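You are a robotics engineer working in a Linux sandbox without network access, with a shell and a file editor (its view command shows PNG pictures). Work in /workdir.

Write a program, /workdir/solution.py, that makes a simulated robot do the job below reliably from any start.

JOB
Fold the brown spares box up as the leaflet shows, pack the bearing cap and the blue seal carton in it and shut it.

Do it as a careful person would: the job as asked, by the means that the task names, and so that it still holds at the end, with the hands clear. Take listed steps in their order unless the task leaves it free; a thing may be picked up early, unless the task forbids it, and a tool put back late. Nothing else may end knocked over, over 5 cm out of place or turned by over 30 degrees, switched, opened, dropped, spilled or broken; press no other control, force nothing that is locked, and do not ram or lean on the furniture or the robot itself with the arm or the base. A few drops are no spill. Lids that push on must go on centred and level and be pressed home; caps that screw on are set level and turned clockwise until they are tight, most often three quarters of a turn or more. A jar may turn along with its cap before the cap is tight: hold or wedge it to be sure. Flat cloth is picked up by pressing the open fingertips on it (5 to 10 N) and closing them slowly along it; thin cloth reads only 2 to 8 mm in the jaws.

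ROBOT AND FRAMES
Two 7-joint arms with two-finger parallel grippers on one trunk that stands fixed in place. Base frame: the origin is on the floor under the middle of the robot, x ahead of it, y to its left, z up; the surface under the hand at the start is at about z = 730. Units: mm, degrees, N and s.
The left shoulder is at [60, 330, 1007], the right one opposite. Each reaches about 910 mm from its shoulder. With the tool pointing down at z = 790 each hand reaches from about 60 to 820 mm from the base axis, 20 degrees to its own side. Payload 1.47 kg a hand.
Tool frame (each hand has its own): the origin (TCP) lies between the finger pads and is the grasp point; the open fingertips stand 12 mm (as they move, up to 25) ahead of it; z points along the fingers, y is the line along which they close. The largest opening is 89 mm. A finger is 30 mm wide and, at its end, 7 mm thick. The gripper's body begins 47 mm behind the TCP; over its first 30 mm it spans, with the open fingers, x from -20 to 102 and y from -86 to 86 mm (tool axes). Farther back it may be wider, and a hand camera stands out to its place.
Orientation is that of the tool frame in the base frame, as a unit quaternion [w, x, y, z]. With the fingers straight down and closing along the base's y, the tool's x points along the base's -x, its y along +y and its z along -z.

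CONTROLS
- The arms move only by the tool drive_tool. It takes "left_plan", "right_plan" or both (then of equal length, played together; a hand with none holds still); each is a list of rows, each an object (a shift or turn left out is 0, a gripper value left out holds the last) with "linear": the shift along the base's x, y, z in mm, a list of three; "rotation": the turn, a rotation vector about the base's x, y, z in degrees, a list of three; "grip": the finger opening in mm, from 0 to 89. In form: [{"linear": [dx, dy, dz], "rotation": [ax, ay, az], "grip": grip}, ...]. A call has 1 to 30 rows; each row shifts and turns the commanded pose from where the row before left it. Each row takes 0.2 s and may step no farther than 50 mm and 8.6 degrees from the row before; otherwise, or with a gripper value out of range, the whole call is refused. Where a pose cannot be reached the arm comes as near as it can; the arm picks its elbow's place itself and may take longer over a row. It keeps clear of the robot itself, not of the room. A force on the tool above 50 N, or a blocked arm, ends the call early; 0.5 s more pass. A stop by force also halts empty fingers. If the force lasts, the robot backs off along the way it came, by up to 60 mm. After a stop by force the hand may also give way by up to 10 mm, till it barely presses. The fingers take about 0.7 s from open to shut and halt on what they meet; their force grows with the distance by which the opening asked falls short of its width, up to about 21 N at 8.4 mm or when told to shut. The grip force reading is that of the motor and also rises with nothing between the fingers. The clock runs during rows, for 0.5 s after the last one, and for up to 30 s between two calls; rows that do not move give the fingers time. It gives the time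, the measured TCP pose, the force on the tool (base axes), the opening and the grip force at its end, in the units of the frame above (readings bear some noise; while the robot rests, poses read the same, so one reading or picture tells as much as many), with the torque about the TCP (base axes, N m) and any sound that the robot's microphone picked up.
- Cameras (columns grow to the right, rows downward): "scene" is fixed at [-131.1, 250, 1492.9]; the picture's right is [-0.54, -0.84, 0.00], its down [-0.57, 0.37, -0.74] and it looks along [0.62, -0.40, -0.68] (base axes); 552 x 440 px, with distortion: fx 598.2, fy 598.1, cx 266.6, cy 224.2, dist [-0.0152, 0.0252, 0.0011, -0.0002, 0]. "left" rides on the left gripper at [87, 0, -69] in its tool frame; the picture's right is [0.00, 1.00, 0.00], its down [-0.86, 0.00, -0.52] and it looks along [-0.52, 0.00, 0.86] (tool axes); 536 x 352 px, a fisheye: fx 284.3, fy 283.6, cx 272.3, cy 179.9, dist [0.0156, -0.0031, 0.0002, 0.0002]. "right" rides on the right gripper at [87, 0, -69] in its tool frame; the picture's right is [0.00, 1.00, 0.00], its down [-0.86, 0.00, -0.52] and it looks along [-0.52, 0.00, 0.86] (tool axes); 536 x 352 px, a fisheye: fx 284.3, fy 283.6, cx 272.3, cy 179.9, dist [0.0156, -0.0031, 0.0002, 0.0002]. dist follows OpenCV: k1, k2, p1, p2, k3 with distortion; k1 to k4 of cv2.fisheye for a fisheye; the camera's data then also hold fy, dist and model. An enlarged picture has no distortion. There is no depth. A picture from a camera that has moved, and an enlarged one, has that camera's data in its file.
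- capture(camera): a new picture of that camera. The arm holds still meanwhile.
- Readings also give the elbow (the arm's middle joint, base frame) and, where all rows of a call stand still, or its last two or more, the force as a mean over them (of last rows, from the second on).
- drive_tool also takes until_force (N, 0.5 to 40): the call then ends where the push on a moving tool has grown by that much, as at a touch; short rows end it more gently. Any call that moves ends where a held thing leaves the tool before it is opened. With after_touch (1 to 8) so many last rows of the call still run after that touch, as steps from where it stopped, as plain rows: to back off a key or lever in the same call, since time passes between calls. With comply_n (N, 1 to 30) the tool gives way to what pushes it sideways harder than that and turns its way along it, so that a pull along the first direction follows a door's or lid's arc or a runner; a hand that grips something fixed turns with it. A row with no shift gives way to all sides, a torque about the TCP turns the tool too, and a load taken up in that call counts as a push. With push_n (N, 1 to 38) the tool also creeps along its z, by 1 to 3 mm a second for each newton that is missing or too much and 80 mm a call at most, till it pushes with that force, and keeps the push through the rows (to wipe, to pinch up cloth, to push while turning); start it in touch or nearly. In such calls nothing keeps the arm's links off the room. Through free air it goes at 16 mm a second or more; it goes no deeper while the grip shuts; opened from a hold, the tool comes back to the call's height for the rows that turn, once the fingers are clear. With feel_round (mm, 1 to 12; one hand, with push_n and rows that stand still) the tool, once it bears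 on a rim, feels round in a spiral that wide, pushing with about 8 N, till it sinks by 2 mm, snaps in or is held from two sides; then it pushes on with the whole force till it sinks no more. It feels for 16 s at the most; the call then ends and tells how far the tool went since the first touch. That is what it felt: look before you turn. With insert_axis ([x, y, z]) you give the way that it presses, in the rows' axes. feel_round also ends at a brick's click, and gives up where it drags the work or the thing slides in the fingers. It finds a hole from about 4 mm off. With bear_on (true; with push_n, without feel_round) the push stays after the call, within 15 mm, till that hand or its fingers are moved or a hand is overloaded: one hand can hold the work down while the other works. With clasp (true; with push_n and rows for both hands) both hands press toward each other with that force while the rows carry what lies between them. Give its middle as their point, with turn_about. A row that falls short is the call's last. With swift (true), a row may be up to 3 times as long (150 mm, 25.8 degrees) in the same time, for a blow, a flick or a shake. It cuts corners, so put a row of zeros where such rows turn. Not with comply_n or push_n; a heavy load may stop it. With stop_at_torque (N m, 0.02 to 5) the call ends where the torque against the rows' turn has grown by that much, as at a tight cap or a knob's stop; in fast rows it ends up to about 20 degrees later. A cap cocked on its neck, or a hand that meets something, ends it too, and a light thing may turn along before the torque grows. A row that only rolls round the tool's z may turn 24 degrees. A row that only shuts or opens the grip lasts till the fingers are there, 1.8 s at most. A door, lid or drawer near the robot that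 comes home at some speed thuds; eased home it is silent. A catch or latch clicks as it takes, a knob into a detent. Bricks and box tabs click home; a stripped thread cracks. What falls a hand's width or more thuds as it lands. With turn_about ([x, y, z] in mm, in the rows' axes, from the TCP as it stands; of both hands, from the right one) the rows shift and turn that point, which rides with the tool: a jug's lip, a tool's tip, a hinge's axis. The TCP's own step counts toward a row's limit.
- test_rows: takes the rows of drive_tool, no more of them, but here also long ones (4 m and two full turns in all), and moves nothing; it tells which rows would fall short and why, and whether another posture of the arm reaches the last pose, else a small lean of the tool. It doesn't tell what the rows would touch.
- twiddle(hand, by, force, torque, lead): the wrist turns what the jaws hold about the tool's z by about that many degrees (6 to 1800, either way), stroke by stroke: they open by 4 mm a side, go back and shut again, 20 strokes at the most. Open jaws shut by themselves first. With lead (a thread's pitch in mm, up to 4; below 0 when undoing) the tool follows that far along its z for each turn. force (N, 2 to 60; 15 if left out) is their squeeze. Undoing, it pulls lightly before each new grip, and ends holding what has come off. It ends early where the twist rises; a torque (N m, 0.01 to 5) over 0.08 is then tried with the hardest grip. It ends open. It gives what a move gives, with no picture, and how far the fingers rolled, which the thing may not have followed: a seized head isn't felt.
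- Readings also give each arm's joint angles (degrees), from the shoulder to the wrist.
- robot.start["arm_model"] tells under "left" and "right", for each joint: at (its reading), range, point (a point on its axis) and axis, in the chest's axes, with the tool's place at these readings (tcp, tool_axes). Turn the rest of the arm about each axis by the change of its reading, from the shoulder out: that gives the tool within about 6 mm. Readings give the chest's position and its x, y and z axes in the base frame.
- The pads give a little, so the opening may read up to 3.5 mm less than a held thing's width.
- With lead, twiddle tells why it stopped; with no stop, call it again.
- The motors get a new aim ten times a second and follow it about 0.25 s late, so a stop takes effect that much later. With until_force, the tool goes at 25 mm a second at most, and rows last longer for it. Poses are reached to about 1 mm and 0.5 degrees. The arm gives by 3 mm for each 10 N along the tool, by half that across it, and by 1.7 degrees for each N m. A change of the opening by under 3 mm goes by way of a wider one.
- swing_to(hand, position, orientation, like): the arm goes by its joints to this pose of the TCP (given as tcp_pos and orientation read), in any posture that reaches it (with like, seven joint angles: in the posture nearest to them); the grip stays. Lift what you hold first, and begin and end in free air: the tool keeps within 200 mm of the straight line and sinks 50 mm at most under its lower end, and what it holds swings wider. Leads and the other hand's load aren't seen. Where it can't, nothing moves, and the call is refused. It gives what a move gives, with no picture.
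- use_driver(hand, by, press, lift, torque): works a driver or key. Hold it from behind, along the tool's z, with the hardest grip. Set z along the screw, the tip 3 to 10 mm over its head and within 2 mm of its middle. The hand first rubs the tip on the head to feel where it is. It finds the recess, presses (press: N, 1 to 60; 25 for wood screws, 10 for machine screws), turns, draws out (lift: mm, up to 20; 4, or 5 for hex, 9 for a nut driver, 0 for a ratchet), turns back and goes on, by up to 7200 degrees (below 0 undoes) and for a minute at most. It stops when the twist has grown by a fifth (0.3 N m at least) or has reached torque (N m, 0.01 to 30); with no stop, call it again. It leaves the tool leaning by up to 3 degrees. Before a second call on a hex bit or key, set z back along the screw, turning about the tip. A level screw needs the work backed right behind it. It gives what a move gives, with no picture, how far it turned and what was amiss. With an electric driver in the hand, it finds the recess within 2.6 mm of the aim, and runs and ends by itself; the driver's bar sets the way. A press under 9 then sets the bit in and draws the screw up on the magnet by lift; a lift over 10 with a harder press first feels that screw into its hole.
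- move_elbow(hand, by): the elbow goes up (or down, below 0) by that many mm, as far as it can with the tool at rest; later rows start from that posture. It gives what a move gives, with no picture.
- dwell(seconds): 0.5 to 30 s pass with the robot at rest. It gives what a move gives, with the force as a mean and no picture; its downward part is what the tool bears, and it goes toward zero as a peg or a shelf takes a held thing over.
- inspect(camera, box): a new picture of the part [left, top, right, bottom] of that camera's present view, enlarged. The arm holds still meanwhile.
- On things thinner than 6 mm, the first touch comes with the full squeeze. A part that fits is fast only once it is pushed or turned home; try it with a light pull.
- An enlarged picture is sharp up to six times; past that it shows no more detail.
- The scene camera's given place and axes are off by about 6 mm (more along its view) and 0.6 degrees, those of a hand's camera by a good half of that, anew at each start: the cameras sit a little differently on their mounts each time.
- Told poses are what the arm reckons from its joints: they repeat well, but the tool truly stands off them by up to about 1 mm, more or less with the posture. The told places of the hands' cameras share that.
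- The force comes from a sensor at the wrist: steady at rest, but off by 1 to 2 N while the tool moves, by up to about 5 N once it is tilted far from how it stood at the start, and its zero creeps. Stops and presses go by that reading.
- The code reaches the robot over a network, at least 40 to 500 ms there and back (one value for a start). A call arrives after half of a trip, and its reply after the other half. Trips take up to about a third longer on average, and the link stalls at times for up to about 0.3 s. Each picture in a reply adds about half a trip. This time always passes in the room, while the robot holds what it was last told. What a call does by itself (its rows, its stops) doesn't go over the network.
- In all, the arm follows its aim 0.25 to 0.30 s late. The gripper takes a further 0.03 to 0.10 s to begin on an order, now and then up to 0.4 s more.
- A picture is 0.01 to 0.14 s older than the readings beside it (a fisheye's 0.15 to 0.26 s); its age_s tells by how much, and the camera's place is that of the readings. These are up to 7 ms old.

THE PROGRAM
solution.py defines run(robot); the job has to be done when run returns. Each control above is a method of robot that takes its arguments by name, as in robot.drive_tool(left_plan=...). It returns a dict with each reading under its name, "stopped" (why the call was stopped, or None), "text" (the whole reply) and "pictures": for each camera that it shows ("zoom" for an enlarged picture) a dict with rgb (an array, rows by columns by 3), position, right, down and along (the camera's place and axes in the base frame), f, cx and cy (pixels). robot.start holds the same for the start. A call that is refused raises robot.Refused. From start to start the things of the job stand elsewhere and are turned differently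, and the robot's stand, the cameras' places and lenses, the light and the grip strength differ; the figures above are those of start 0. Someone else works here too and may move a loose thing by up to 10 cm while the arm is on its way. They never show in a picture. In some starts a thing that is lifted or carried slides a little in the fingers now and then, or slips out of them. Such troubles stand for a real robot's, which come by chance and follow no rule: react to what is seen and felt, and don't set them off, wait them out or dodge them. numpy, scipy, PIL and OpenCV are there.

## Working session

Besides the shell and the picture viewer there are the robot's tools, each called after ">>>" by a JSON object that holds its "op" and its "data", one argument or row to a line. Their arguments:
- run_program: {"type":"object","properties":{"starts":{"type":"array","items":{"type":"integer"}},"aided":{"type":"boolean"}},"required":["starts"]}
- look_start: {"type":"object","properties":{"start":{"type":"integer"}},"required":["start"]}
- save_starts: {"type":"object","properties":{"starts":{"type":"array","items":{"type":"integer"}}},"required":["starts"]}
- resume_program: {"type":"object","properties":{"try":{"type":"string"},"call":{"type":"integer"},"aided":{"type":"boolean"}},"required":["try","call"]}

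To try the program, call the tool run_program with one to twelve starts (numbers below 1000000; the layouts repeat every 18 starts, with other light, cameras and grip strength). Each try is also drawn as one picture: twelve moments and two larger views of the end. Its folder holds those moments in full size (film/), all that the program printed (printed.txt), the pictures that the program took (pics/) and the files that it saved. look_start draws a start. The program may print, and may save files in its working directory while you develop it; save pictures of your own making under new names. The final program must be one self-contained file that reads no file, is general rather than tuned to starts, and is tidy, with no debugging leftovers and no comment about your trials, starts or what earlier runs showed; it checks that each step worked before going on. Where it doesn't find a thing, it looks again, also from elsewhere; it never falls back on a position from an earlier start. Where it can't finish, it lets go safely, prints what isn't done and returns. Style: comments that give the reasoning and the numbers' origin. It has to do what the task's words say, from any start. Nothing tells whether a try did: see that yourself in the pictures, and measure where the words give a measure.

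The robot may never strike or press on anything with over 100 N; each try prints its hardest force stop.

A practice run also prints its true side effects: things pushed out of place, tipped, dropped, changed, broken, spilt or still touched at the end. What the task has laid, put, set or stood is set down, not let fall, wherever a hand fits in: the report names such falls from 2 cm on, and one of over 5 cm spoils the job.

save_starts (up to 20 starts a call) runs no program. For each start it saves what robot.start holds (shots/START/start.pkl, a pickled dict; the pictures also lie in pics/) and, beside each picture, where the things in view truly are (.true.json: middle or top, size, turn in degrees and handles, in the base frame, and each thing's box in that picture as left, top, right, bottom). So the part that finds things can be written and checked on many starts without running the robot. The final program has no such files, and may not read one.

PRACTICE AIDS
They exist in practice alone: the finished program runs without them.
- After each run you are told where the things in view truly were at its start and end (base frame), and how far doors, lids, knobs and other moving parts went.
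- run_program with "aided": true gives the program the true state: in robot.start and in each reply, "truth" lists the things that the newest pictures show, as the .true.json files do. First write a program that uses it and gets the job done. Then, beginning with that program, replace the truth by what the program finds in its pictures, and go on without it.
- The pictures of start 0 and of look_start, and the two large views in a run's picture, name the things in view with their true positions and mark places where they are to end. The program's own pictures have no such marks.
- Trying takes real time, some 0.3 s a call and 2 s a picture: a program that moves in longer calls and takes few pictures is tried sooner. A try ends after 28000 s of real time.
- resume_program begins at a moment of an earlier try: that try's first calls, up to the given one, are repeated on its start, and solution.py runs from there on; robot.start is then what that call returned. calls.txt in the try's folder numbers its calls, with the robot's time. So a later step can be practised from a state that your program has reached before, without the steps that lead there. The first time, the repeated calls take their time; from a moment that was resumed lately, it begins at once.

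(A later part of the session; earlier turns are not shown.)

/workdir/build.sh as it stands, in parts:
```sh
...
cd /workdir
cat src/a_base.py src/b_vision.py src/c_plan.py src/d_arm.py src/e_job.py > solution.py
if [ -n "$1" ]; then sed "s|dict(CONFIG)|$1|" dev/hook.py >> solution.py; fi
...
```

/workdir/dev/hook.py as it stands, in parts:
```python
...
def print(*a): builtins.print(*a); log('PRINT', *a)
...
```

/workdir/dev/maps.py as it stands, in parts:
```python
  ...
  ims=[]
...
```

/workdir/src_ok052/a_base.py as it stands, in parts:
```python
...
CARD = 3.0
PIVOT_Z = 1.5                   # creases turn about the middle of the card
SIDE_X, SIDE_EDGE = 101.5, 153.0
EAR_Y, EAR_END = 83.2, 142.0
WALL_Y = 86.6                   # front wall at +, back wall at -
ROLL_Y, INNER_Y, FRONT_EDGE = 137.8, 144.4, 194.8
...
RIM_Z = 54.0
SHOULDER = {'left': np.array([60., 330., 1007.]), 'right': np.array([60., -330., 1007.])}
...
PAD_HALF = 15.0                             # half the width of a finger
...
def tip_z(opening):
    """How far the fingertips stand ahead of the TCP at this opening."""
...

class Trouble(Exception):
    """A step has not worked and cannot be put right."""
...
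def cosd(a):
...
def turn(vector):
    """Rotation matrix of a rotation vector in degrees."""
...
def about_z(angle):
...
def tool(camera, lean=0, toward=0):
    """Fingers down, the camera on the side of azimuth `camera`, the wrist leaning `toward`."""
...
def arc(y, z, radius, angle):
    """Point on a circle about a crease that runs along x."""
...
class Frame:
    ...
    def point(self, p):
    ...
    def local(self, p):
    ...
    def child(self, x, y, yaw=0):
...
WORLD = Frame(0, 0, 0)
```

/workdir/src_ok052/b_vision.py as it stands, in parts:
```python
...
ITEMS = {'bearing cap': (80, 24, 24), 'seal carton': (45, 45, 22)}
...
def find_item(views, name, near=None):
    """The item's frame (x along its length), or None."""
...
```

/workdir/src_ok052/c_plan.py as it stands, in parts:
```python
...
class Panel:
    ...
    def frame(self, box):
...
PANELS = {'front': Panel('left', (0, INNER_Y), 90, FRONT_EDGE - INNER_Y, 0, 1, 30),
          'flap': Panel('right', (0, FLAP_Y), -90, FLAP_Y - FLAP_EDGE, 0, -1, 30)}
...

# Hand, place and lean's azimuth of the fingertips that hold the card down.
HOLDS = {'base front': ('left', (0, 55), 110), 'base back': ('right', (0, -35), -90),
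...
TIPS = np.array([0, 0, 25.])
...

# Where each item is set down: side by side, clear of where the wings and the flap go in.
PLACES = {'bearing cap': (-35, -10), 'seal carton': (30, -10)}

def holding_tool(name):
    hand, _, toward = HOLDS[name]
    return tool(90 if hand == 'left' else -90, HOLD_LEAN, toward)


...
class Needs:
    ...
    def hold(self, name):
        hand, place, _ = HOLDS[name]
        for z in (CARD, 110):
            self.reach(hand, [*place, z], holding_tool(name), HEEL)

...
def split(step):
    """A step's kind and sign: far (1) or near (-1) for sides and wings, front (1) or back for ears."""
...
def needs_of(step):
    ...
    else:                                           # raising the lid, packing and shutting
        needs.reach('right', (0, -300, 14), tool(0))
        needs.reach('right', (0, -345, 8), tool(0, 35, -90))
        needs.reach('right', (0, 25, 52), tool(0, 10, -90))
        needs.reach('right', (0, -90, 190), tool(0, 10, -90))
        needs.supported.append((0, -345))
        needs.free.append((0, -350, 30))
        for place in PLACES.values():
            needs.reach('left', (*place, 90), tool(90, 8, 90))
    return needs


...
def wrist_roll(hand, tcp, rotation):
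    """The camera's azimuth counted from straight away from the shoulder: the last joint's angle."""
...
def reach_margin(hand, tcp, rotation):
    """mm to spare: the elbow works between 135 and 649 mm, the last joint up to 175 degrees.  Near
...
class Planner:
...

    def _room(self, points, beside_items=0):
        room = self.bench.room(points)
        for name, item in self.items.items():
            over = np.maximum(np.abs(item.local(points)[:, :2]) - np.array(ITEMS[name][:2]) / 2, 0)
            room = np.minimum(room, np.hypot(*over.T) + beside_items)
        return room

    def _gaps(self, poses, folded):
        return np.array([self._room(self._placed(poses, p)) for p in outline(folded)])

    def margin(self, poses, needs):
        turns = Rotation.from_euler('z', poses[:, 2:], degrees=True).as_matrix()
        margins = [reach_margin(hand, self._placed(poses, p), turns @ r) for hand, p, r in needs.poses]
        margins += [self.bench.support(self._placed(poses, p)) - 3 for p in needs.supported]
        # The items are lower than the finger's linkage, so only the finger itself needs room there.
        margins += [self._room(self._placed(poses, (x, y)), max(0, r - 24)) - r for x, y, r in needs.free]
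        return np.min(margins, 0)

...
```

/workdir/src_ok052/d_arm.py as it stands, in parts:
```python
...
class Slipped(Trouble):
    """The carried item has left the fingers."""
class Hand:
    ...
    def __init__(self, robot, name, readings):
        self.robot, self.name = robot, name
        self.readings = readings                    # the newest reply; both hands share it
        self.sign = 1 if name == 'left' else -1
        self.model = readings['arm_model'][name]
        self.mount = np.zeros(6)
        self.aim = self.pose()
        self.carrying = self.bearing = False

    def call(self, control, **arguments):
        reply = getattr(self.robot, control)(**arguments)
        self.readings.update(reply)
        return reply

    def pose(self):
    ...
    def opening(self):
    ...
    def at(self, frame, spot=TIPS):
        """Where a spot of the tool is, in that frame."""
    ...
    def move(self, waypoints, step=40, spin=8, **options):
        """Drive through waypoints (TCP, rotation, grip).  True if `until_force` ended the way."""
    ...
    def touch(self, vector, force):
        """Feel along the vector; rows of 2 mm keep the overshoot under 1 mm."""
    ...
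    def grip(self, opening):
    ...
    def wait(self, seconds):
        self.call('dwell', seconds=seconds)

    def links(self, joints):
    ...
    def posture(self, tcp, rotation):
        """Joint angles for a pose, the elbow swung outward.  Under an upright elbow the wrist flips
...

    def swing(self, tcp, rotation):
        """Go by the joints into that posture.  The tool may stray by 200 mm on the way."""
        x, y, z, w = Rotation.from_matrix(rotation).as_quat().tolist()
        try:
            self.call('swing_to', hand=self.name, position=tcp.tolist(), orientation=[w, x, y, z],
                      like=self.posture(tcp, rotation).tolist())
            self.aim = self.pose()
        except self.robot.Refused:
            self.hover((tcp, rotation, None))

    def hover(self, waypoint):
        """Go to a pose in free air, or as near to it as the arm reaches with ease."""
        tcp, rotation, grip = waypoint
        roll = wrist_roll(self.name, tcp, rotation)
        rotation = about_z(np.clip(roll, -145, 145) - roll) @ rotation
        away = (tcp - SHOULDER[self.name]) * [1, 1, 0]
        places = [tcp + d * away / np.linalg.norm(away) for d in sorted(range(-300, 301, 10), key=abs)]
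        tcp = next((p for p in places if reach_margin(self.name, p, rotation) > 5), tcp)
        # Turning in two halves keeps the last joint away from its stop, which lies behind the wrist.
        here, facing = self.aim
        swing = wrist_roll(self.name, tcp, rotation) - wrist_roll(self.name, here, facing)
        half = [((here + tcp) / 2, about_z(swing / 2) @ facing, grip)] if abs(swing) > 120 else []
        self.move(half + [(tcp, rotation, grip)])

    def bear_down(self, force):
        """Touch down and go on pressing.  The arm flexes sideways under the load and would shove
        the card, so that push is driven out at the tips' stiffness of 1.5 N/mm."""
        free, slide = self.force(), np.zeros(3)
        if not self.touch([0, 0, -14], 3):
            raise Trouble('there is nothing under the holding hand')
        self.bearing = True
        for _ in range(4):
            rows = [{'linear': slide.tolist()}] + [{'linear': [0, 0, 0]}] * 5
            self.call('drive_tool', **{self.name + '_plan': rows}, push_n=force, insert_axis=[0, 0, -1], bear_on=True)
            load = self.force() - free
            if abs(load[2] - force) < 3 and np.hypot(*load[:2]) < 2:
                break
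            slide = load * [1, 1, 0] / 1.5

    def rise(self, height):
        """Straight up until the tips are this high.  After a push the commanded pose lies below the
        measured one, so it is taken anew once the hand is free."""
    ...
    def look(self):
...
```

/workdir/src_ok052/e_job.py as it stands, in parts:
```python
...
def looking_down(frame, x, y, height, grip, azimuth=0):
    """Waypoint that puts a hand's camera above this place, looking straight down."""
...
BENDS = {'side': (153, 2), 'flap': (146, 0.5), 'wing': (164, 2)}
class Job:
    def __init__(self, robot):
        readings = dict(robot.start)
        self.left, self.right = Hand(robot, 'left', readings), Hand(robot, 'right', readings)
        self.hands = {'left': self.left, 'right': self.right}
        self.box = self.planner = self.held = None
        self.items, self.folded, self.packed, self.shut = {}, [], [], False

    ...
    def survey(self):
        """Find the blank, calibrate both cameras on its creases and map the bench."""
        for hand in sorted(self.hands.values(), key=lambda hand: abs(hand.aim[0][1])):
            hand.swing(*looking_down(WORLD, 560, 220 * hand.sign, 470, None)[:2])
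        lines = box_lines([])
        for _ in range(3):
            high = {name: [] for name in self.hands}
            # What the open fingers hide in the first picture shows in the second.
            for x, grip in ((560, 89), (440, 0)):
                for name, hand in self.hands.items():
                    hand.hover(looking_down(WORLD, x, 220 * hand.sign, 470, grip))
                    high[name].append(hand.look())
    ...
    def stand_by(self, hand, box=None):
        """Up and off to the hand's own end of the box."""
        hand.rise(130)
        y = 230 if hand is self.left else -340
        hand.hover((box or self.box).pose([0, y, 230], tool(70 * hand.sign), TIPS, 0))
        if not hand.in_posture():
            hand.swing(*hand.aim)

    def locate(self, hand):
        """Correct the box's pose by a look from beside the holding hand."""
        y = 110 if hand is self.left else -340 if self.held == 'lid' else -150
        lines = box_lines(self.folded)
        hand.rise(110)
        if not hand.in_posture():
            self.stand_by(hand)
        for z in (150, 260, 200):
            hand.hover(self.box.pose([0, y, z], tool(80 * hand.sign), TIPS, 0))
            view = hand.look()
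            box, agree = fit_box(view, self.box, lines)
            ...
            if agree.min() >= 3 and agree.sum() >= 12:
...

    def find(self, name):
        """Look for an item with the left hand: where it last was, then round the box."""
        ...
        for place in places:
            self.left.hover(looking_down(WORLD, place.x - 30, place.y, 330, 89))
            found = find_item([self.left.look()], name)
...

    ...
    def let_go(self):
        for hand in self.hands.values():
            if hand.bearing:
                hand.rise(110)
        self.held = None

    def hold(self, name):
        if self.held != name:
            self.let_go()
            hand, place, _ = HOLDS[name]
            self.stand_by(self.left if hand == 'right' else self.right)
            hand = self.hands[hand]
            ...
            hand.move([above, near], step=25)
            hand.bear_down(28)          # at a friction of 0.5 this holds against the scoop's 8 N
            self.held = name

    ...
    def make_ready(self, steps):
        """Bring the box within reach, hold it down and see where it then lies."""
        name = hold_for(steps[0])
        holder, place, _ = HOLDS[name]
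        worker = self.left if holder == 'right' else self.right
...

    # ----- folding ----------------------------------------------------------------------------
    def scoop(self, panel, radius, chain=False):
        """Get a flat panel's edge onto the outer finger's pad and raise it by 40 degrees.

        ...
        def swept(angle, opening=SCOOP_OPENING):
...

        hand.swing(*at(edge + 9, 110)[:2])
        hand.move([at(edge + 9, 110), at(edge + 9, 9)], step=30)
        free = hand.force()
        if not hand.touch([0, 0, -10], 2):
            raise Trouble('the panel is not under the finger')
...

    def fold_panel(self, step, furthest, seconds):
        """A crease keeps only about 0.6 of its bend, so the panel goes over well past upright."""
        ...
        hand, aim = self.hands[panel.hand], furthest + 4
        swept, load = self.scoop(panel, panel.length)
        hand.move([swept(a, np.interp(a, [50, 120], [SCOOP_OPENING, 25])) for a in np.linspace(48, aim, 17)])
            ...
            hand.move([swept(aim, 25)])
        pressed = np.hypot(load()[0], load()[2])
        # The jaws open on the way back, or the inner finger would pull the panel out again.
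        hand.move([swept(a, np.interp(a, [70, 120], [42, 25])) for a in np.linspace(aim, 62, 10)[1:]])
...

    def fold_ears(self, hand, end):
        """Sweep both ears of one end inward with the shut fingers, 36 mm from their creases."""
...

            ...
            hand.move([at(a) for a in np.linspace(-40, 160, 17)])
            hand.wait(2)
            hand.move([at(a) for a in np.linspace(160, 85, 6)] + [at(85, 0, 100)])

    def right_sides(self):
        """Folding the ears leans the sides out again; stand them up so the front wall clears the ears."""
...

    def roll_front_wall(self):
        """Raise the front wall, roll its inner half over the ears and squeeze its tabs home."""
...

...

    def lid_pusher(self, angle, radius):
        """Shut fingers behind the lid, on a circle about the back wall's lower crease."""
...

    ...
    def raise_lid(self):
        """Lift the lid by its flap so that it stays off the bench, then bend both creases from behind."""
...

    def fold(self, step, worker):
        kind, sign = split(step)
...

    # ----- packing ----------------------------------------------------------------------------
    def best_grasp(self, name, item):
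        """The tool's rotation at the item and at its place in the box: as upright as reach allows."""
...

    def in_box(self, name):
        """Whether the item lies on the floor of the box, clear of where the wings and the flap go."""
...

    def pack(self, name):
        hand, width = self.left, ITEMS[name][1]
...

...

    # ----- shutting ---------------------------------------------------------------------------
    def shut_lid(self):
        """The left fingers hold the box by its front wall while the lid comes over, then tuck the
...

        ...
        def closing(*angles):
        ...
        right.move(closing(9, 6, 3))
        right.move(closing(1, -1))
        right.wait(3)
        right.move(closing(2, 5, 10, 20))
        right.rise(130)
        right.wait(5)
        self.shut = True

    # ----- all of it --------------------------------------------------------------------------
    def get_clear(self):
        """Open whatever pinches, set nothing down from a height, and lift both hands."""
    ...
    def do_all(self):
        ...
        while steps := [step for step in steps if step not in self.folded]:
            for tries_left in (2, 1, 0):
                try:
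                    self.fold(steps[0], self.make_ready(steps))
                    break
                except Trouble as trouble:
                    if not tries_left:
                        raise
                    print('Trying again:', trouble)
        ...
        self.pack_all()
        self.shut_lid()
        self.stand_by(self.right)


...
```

```bash
cd /workdir; python3 - <<'E'
def sub(p, pairs):
    s=open(p).read()
    for a,b in pairs:
        if isinstance(a,tuple):
            i=s.index(a[0]); j=s.index(a[1],i); s=s[:i]+b+s[j:]
        else:
            assert s.count(a)==1,(a,s.count(a)); s=s.replace(a,b)
    open(p,'w').write(s)
open('dev/edit.py','w').write('''def sub(p, pairs):
    s=open(p).read()
    for a,b in pairs:
        if isinstance(a,tuple):
            i=s.index(a[0]); j=s.index(a[1],i); s=s[:i]+b+s[j:]
        else:
            assert s.count(a)==1,(a,s.count(a)); s=s.replace(a,b)
    open(p,'w').write(s)
''')
sub('src/d_arm.py',[
("""        self.carrying = self.bearing = False
""","""        self.carrying = self.bearing = False
        self.clicks = 0
"""),
("""        self.readings.update(reply)
        return reply""","""        self.readings.update(reply)
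        self.clicks += str(reply.get('heard')).count('click')
        return reply"""),
("""        self.call('dwell', seconds=seconds)
""","""        \"\"\"Gives the mean force over that time.\"\"\"
        self.call('dwell', seconds=seconds)
        return self.force()
"""),
(("    def swing(self, tcp, rotation):","        # Turning in two halves"),'''    def within_reach(self, tcp, rotation):
        """That pose, or the nearest that the arm reaches with ease."""
        roll = wrist_roll(self.name, tcp, rotation)
        rotation = about_z(np.clip(roll, -145, 145) - roll) @ rotation
        away = (tcp - SHOULDER[self.name]) * [1, 1, 0]
        places = [tcp + d * away / np.linalg.norm(away) for d in sorted(range(-300, 301, 10), key=abs)]
        return next((p for p in places if reach_margin(self.name, p, rotation) > 5), tcp), rotation

    def swing(self, waypoint):
        """Go to a pose in free air by the joints, into that posture."""
        tcp, rotation = self.within_reach(*waypoint[:2])
        x, y, z, w = Rotation.from_matrix(rotation).as_quat().tolist()
        try:
            why = self.call('swing_to', hand=self.name, position=tcp.tolist(), orientation=[w, x, y, z],
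                            like=self.posture(tcp, rotation).tolist())['stopped']
        except self.robot.Refused:
            return self.hover(waypoint)
        self.aim = self.pose()
        if why:
            raise Trouble(f'the {self.name} arm was {why}')
        if waypoint[2] is not None and abs(self.opening() - waypoint[2]) > 3:
            self.grip(waypoint[2])

    def hover(self, waypoint):
        """Go to a pose in free air on a straight line."""
        (tcp, rotation), grip = self.within_reach(*waypoint[:2]), waypoint[2]
'''),
("""            self.call('drive_tool', **{self.name + '_plan': rows}, push_n=force, insert_axis=[0, 0, -1], bear_on=True)
            load = self.force() - free
            if abs(load[2] - force) < 3 and np.hypot(*load[:2]) < 2:
                break
            slide = load * [1, 1, 0] / 1.5
""","""            self.call('drive_tool', **{self.name + '_plan': rows}, push_n=force, insert_axis=[0, 0, -1], bear_on=True)
            load = self.force() - free
            if abs(load[2] - force) < 3 and np.hypot(*load[:2]) < 2:
                break
            slide = load * [1, 1, 0] / 1.5
        if load[2] < force / 2:
            raise Trouble('the holding hand does not press')
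"""),
])
sub('src/c_plan.py',[
(("# Hand, place and lean's azimuth","TIPS = "),'''# Hand, place, lean's azimuth and force of the fingertips that hold the card down.  At a friction
# of 0.5, 28 N holds against a scoop's 8 N; raising the lid pulls with 3 N at most.
HOLDS = {'base front': ('left', (0, 55), 110, 28), 'base back': ('right', (0, -35), -90, 28),
         'lid': ('left', (0, -163), 95, 28), 'base middle': ('left', (0, 30), 95, 18)}
'''),
(("# Where each item is set down","def holding_tool"),'''# Where each item is set down: clear of where the wings and the flap go in, with room for a finger
# between the two.  They lie askew, in line with the left arm, which leaves its wrist unturned.
PLACES = {'bearing cap': (-40, -12), 'seal carton': (36, 10)}
PLACE_AZIMUTH = -45.0


'''),
("    hand, _, toward = HOLDS[name]","    hand, _, toward, _ = HOLDS[name]"),
("        hand, place, _ = HOLDS[name]","        hand, place, _, _ = HOLDS[name]"),
("needs.reach('left', (*place, 90), tool(90, 8, 90))","needs.reach('left', (*place, 90), tool(PLACE_AZIMUTH, -6, PLACE_AZIMUTH))\n        needs.reach('left', (0, 74, 110), tool(90, 20, 90))"),
("""    def _room(self, points, beside_items=0):
        room = self.bench.room(points)
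        for name, item in self.items.items():
            over = np.maximum(np.abs(item.local(points)[:, :2]) - np.array(ITEMS[name][:2]) / 2, 0)
            room = np.minimum(room, np.hypot(*over.T) + beside_items)
        return room
""","""    def room(self, points, beside_items=0, but=None):
        \"\"\"How far these points are from anything but the box.\"\"\"
        room = self.bench.room(points)
        for name, item in self.items.items():
            if name != but:
                over = np.maximum(np.abs(item.local(points)[:, :2]) - np.array(ITEMS[name][:2]) / 2, 0)
                room = np.minimum(room, np.hypot(*over.T) + beside_items)
        return room
"""),
("np.array([self._room(","np.array([self.room("),
("margins += [self._room(","margins += [self.room("),
])
sub('src/e_job.py',[
("hand.swing(*looking_down(WORLD, 560, 220 * hand.sign, 470, None)[:2])","hand.swing(looking_down(WORLD, 560, 220 * hand.sign, 470, 89))"),
("            hand.swing(*hand.aim)","            hand.swing((*hand.aim, 0))"),
("self.items, self.folded, self.packed, self.shut = {}, [], [], False","self.items, self.folded, self.packed = {}, [], []\n        self.wall_curled = False"),
("            self.left.hover(looking_down(WORLD, place.x - 30, place.y, 330, 89))",
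 "            x, y, _ = place.origin - SHOULDER['left']\n            self.left.swing(looking_down(place.child(0, 0, np.degrees(np.arctan2(y, x)) - place.yaw), -30, 0, 330, 89))"),
("            hand, place, _ = HOLDS[name]","            hand, place, _, force = HOLDS[name]"),
("            hand.bear_down(28)          # at a friction of 0.5 this holds against the scoop's 8 N","            hand.bear_down(force)"),
("        holder, place, _ = HOLDS[name]","        holder, place, _, _ = HOLDS[name]"),
("def scoop(self, panel, radius, chain=False):","def scoop(self, panel, radius, attempt, chain=False):"),
("""        hand.swing(*at(edge + 9, 110)[:2])
        hand.move([at(edge + 9, 110), at(edge + 9, 9)], step=30)
        free = hand.force()
""","""        hand.swing(at(edge + 9, 110))
        # A failed try may leave the panel half raised, so every other try just reaches under its edge.
        x = edge - 10 if attempt % 2 else edge + 9
        if hand.move([at(x, 110), at(x, 9)], step=30, **({'until_force': 6} if attempt else {})):
            raise Trouble('the panel is in the way of the fingers')
        free = hand.force()
        if attempt % 2:
            met, squeeze, bench, sag = edge, 6, 0, 0
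            hand.move([at(x, 4)] + [swept(a) for a in (np.degrees(7 / radius), 15, 20, 30, 40)], step=5, spin=4)
            return swept, load
"""),
("    def fold_panel(self, step, furthest, seconds):","    def fold_panel(self, step, attempt, furthest, seconds):"),
("self.scoop(panel, panel.length)","self.scoop(panel, panel.length, attempt)"),
("""        pressed = np.hypot(load()[0], load()[2])
""","""        if np.hypot(load()[0], load()[2]) < 1.5:
            raise Trouble('the panel slid off the finger')
"""),
("""        hand.rise(110)
        if pressed < 1.5:
            raise Trouble('the panel slid off the finger')
""","""        hand.rise(110)
"""),
("""            hand.wait(2)
            hand.move([at(a) for a in np.linspace(160, 85, 6)] + [at(85, 0, 100)])
""","""            pressed = hand.wait(2)
            hand.move([at(a) for a in np.linspace(160, 85, 6)] + [at(85, 0, 100)])
            push = (pressed - hand.wait(1)) @ self.box.axes @ [-side, 0, 0]
            print('ear', round(push, 2))
"""),
(("    def roll_front_wall(self):","    def lid_pusher"),'''    def pad(self, finger, y, z, lean, opening):
        """The tip of the outer (1) or the inner (-1) finger at this place, the jaws across the front wall."""
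        return self.box.pose([0, y, z], tool(0, lean, 90), [0, -finger * opening / 2, tip_z(opening)], opening)

    def curl_front_wall(self, attempt):
        """The outer pad raises the wall, bends both outer creases and lets them spring back.  The
        inner wall then stands about upright, 130 mm from the middle."""
        self.scoop(PANELS['front'], FRONT_EDGE - WALL_Y, attempt, chain=True)
        up = [self.pad(1, *arc(WALL_Y, PIVOT_Z, 91, a), lean, opening) for a, lean, opening in zip(
            np.linspace(50, 93, 7), np.maximum(np.linspace(20, -4, 7), 0), np.linspace(75, 34, 7))]
        over = [self.pad(1, *arc(92, RIM_Z, 40, a), 0, 30) for a in (114, 126, 138, 150, 162)]
        self.left.move(up, step=15)
        self.left.move(over, step=15)
        self.left.move((up + over)[-2:1:-1] + [self.pad(1, 152, 120, 20, 60)], step=25)

    def lay_inner_wall(self):
        """Shut fingers lay the inner wall over the ears.  Then they rub outward along it, which
        draws the wall upright and brings them to a known place on it.  True if they bear on it."""
        hand, way = self.left, []
        for wall, bend, lean in ((50, 35, 18), (60, 44, 14), (68, 54, 10), (75, 66, 6), (80, 78, 3), (83, 90, 0), (85, 102, 0)):
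            # The inner wall's outer face, 36 mm from the fold, at these angles of wall and fold.
            y, z = arc(*arc(*arc(WALL_Y, PIVOT_Z, ROLL_Y - WALL_Y, wall), 36, wall + bend), CARD / 2, wall + bend - 90)
            way.append(self.pad(-1, y + 6, z, lean, 0))
        hand.move([self.pad(1, 158, 120, 20, 0), self.pad(-1, 158, 74, 20, 0)], step=25)
        free = hand.force()
        hand.move(way, step=15)
        hand.move([self.pad(-1, 44, 46, 0, 0)], step=8)
        load = (hand.force() - free)[2]             # the creases push back with 8 N
        hand.move([self.pad(-1, 43, 62, 0, 0)], step=8)
        return load > 3

    def roll_front_wall(self, attempt):
        """Raise the front wall, roll its inner half over the ears and squeeze its tabs home."""
        hand, pad = self.left, self.pad
        if hand.clicks >= 2:                        # both tabs went home before a try was broken off
            return
        self.right_sides()
        if not self.wall_curled:
            self.curl_front_wall(attempt)
        self.wall_curled = self.lay_inner_wall()
        if not self.wall_curled:
            raise Trouble('the inner wall is not under the fingers')
        # The inner finger stays on it while the outer one opens over the rim and backs the wall.
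        hand.move([pad(-1, 43, 62, 0, opening) for opening in range(6, 67, 6)]
                  + [pad(-1, 43, 61, 24, opening) for opening in (66, 59, 52)], step=15)
        way = []
        for angle, lean in ((180, 22), (192, 18), (202, 16), (213, 12), (225, 8)):
            y, z = arc(80, 53, 38, angle)
            way.append(pad(-1, y, z, lean, (90.5 - y) / cosd(lean)))
        hand.move(way[:3], step=15)
        hand.move(way[3:] + [pad(-1, 58, 23, 4, 32), pad(1, 89, 20, 0, 30)], step=15)
        # The tabs scrape over the floor, so they are pushed low down, and by the arm too if they stick.
        hand.move([pad(1, 89, 7, 0, opening) for opening in (34, 26, 20, 14, 8)])
        for lift in (0, 1, 2, 3):
            hand.move([pad(1, 85 + 2.5 * lift, 7 + 1.5 * lift, 0, 0)])
            if hand.grip(0) < 10.5:                 # the rolled wall is three cards thick
                break
        hand.move([pad(1, 95, 9, 0, 26), pad(1, 95, 70, 0, 26)])
        # A press on the wall's top clicks the tabs into their slots, which lie 57 mm to either side.
        for x, force in ((0, 15), (57, 20), (-57, 20), (0, 28)):
            hand.move([self.box.pose([x, 77, 70], tool(0), TIPS, 0), self.box.pose([x, 77, 62], tool(0), TIPS, 0)])
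            stands = hand.touch([0, 0, -14], force) and abs(hand.at(self.box)[2] - RIM_Z) < 3
            hand.wait(1)
            hand.rise(70)
            if hand.clicks >= 2 or not stands:
                break
        hand.rise(110)
        if not (stands or hand.clicks >= 2):
            raise Trouble('the front wall is not locked')

'''),
(("    def fold(self, step, worker):","    # ----- packing"),'''    def fold(self, step, worker, attempt):
        kind, sign = split(step)
        if kind == 'ears':
            self.fold_ears(worker, sign)
        elif kind == 'front':
            self.roll_front_wall(attempt)
        elif kind == 'back':
            self.raise_lid()
        else:
            self.fold_panel(step, attempt, *BENDS[kind])

'''),
(("    def best_grasp(self, name, item):","    def in_box"),'''    def finger_room(self, name, azimuth):
        """mm to spare round the open fingers.  At the height of the walls they are 15 mm wider."""
        reach = ITEMS[name][1] / 2 + 18
        corners = self.items[name].child(0, 0, azimuth).point([[x, y, 0] for x in (-PAD_HALF, PAD_HALF) for y in (-reach, reach)])
        walls = [np.abs((np.abs(self.box.local(p)[:2]) - [SIDE_X, EAR_Y]).max()) - 15 for p in corners]
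        return min(*walls, *self.planner.room(corners, but=name))

    def best_grasp(self, name):
        """The tool's rotation at the item, and the item's place in the box: as upright as reach allows."""
        item, options = self.items[name], []
        for azimuth in range(0, 360, 180 if name == 'bearing cap' else 90):
            place = self.box.child(*PLACES[name], PLACE_AZIMUTH - azimuth)
            cramped = max(5 - self.finger_room(name, azimuth), 0)
            for lean in range(-24, 25, 6):          # along the pads, which then still lie flat on the item
                for tilt in (-10, -5, 0, 5, 10):
                    rotation = tool(azimuth, lean, azimuth) @ turn([tilt, 0, 0])
                    poses = [frame.pose([0, 0, z], rotation, TIPS)[:2] for frame in (item, place) for z in (8, 80)]
                    short = max(3 - min(reach_margin('left', *pose) for pose in poses), 0)
                    cost = abs(lean) + 3 * abs(tilt) + abs(wrist_roll('left', *poses[0])) / 30
                    options.append((cost + 5 * (short + cramped), rotation, place))
        return min(options, key=lambda option: option[0])[1:]

'''),
(("    def pack(self, name):","    # ----- shutting"),'''    def set_down(self):
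        """Lower the carried item till it stands, and tell how high the tips then are.  A jerk of
        the arm can read as a touch, so a touch high up must come twice."""
        hand = self.left
        for _ in range(4):
            before = hand.at(WORLD)[2]
            hand.touch([0, 0, 3 - before], 3)
            height = hand.at(WORLD)[2]
            if height < 13 or before - height < 2:
                break
        return height

    def pack(self, name):
        hand, width = self.left, ITEMS[name][1]
        for _ in range(4):                          # until it lies still under the hand
            item = self.find(name)
            rotation, place = self.best_grasp(name)
            hand.swing(item.pose([0, 0, 140], rotation, TIPS, 89))
            hand.move([item.pose([0, 0, 85], rotation, TIPS)])
            # This slanting view is only good to 6 mm, but it tells if the item has been moved.
            seen = find_item([hand.look()], name, near=item)
            if seen and np.linalg.norm(seen.origin - item.origin) < 12:
                break
        low = 6 + np.abs(rotation[2, :2]) @ [PAD_HALF, width / 2 + 14]     # keeps a leaning tip off the bench
        clear = low + RIM_Z + 12
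        hand.move([item.pose([0, 0, clear], rotation, TIPS, width + 24)])
        if hand.move([item.pose([0, 0, low], rotation, TIPS)], step=5, until_force=6):
            raise Trouble(f'the fingers met something on their way down to the {name}')
        if abs(hand.grip(0) - width) > 7:
            raise Trouble(f'the {name} is not between the fingers')
        hand.carrying = True
        hand.move([item.pose([0, 0, clear], rotation, TIPS)], step=20)
        hand.hover(place.pose([0, 0, clear], rotation, TIPS))
        hand.move([place.pose([0, 0, clear], rotation, TIPS)])
        # An item that has slid in the fingers hangs up to 18 mm lower; the rim is 54 mm up.
        if self.set_down() > low + 30:
            hand.rise(clear + 15)
            hand.hover(item.pose([0, 0, clear + 15], rotation, TIPS))
            raise Trouble(f'the {name} came down on the rim')
        if abs(hand.opening() - width) > 7:
            raise Slipped(f'the {name} slipped out of the fingers')
        hand.carrying = False
        hand.grip(width + 16)
        self.items[name] = place

    def pack_all(self):
        self.let_go()
        self.stand_by(self.right)
        for name in ITEMS:
            for tries_left in (4, 3, 2, 1, 0):
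                self.locate(self.left)
                try:
                    self.pack(name)
                except Trouble as trouble:
                    print('Trying again:', trouble)
                    self.get_clear()
                    if tries_left:                  # even what fell into the box is set down properly
                        continue
                self.find(name)
                if self.in_box(name):
                    self.packed.append(name)
                    break
            else:
                raise Trouble(f'the {name} is not in the box')

'''),
("""        right.move(closing(1, -1))
        right.wait(3)
        right.move(closing(2, 5, 10, 20))
        right.rise(130)
        right.wait(5)
        self.shut = True
""","""        right.move(closing(-4), step=2, until_force=4)
        right.wait(3)
        right.move(closing(2, 5, 10, 20))
        self.stand_by(right)
        left.hover(self.box.pose([0, 110, 150], tool(80), TIPS, 0))
        left.look()
        left.hover(looking_down(self.box, 0, 40, 300, 89, -45))
        left.look()
        self.stand_by(left)
"""),
("""        for hand in self.hands.values():
            hand.aim, hand.carrying = hand.aim if hand.bearing else hand.pose(), False
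            if not hand.bearing and 1 < hand.opening() < 60:
                hand.grip(hand.opening() + 20)
""","""        for hand in self.hands.values():
            if not hand.bearing:
                hand.aim = hand.pose()
                if 1 < hand.opening() < 60:
                    if hand.carrying:
                        self.set_down()
                    hand.carrying = False
                    hand.grip(hand.opening() + 16)
            hand.carrying = False
"""),
("""            for tries_left in (2, 1, 0):
                try:
                    self.fold(steps[0], self.make_ready(steps))
                    break
                except Trouble as trouble:
                    if not tries_left:
""","""            for attempt in range(6):
                try:
                    self.fold(steps[0], self.make_ready(steps), attempt)
                    break
                except Trouble as trouble:
                    if attempt == 5:
"""),
("""        self.shut_lid()
        self.stand_by(self.right)
""","""        self.shut_lid()
"""),
])
E
./build.sh "dict()"; cat dev/t4.py | head -50
```

```text
1514 solution.py
import sys,time; sys.path.insert(0,'/workdir/dev')
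from maps import rdir,things,loadpic,pickle,Image
exec(''.join(open('/workdir/src/'+f).read() for f in ('a_base.py','b_vision.py','c_plan.py')))
np.set_printoptions(precision=0,suppress=True,linewidth=200)
import os
def layout(s):
    f=f'/workdir/tmp/lay{s}.pkl'
    if not os.path.exists(f):
        V=[View(loadpic(rdir(s)+f)) for f in ('004_left.png','005_right.png')]; T=things(s)
        t=T['brown spares box']; box=Frame(*t['centre'][:2],wrap(t['yaw']+180))
        its={n:Frame(*T[tn]['centre'][:2],T[tn]['yaw']) for n,tn in (('bearing cap','bearing cap'),('seal carton','blue seal carton'))}
        b=Bench(V,box,its.values()); taken=b.distance==0
        row=taken[np.argmin(abs(b.XS-500))]; free=np.where(~row&(b.YS<200)&(b.YS>-800))[0]; lo=free.min()
        taken[np.ix_(b.XS<470,(np.arange(len(b.YS))>=lo)&(b.YS<205))]=False
        pickle.dump((list(box),{k:list(v) for k,v in its.items()},b.edge,ndimage.distance_transform_edt(~taken)*3),open(f,'wb'))
    box,its,edge,d=pickle.load(open(f,'rb')); b=Bench.__new__(Bench); b.edge,b.distance=edge,d
    return Frame(*box),{k:Frame(*v) for k,v in its.items()},b
if __name__=='__main__':
  exec(sys.argv[1] if len(sys.argv)>1 else '')
  for s in range(18):
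    box,its,b=layout(s)
    P=Planner(b,its); m={k:P.suits(box,('side',k)) for k in (1,-1)}; first=max(m,key=m.get)
    steps=[('side',first),('side',-first),('ears',-1),('ears',1),'front','flap',('wing',1),('wing',-1),'back']
    folded=set(); o=f'{s} E{b.edge[0]:.0f} {np.array(list(box))} '+' '.join(str(i.origin[:2]) for i in its.values()); t0=time.time()
    for i,st in enumerate(steps):
        mm=P.suits(box,st)
        if i and mm<0:
            k=max([k for k in (1,-1) if ('side',k) in folded],key=lambda k:P.suits(box,('handle',k)))
            nb=P.better_place(box,folded,steps[i:],k)
            if nb is None: o+=' NONE'
            else: box=nb; o+=f' >{np.array(list(box))}'; mm=P.suits(box,st)
        o+=f' {"".join(str(x)[:1] for x in st) if isinstance(st,tuple) else st[:2]}:{mm:.0f}'; folded.add(st)
    print(' '.join(o.split()).replace('[ ','['))
```

```bash
cd /workdir; python3 dev/t4.py 2>&1 | cut -c1-230
```

```text
0 E277 [436. -212. 11.] [547. 160.] [483. 58.] s1:22 >[468. -192. 15.] s-:20 e-:20 e1:40 fr:30 >[452. -152. 6.] fl:26 w1:26 w-:24 ba:47
1 E377 [540. -25. -6.] [662. 188.] [652. 337.] s1:7 >[548. -45. 3.] s-:9 e-:29 e1:11 fr:51 fl:47 w1:22 w-:30 ba:69
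2 E382 [635. -262. 6.] [608. -2.] [569. 83.] s-:9 >[539. -262. 6.] s1:24 e-:44 >[499. -262. 24.] e1:-4 >[531. -182. 24.] fr:27 >[515. -132. -6.] fl:15 w1:15 >[507. -152. 6.] w-:-6 ba:20
3 E285 [455. -123. 17.] [527. 169.] [343. 176.] s1:24 s-:20 e-:24 e1:40 fr:53 fl:9 >[447. -103. 9.] w1:24 w-:24 ba:47
4 E270 [442. -197. 13.] [553. 180.] [403. 141.] s1:20 >[474. -127. 9.] s-:24 e-:47 e1:54 fr:27 fl:26 w1:26 w-:26 ba:47
5 E274 [462. -151. -7.] [540. 170.] [665. 44.] s1:74 >[478. -121. 3.] s-:25 e-:61 e1:26 fr:66 fl:38 w1:38 w-:28 ba:63
6 E185 [417. -201. -26.] [450. 87.] [295. 138.] s1:46 >[473. -141. -6.] s-:8 e-:12 e1:6 >[473. -161. -21.] fr:35 fl:33 w1:33 >[473. -141. 3.] w-:25 ba:59
7 E226 [475. -197. -44.] [375. 50.] [414. 161.] s1:34 >[475. -177. 9.] s-:15 e-:17 e1:26 fr:17 >[427. -157. 9.] fl:16 w1:16 w-:16 ba:35
8 E278 [497. -330. -14.] [537. 137.] [450. -36.] s1:30 s-:5 e-:30 >[409. -290. 15.] e1:15 fr:15 >[441. -170. 6.] fl:18 w1:18 w-:18 ba:42
9 E280 [441. -4. -9.] [689. 107.] [508. 283.] s1:51 >[465. -4. 9.] s-:28 e-:71 e1:28 fr:54 fl:40 w1:40 w-:40 ba:70
10 E279 [487. -113. 10.] [611. 147.] [368. 161.] s-:42 s1:21 e-:20 e1:53 fr:63 fl:27 >[431. -3. 12.] w1:24 w-:25 ba:40
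11 E226 [407. -27. 17.] [320. 314.] [435. 273.] s1:11 s-:11 e-:11 e1:17 fr:63 fl:13 >[399. 113. 12.] w1:27 w-:26 ba:41
12 E281 [567. -110. -16.] [501. 120.] [395. 47.] s-:38 >[479. -210. 15.] s1:20 e-:20 e1:21 fr:29 >[455. -150. 6.] fl:26 w1:26 w-:26 ba:48
13 E324 [508. -164. 9.] [677. 141.] [515. 129.] s1:46 s-:26 e-:46 e1:6 fr:46 >[476. -134. 9.] fl:24 w1:24 w-:24 ba:43
14 E275 [493. -146. -5.] [739. 85.] [572. 98.] s1:47 s-:17 e-:62 >[477. -136. 3.] e1:30 fr:46 fl:27 w1:27 w-:27 ba:60
15 E279 [495. -163. -32.] [672. 158.] [544. 105.] s1:42 >[479. -143. 0.] s-:16 e-:44 e1:16 fr:23 fl:23 w1:15 w-:19 ba:66
16 E330 [520. -34. -5.] [403. 305.] [596. 217.] s-:22 s1:15 e-:38 e1:22 fr:24 fl:69 w1:30 w-:16 ba:86
17 E232 [382. -170. 17.] [592. -7.] [376. 94.] s1:2 >[486. -330. -3.] s-:16 e-:14 >[414. -180. 9.] e1:12 fr:30 fl:12 w1:12 w-:12 ba:29
```

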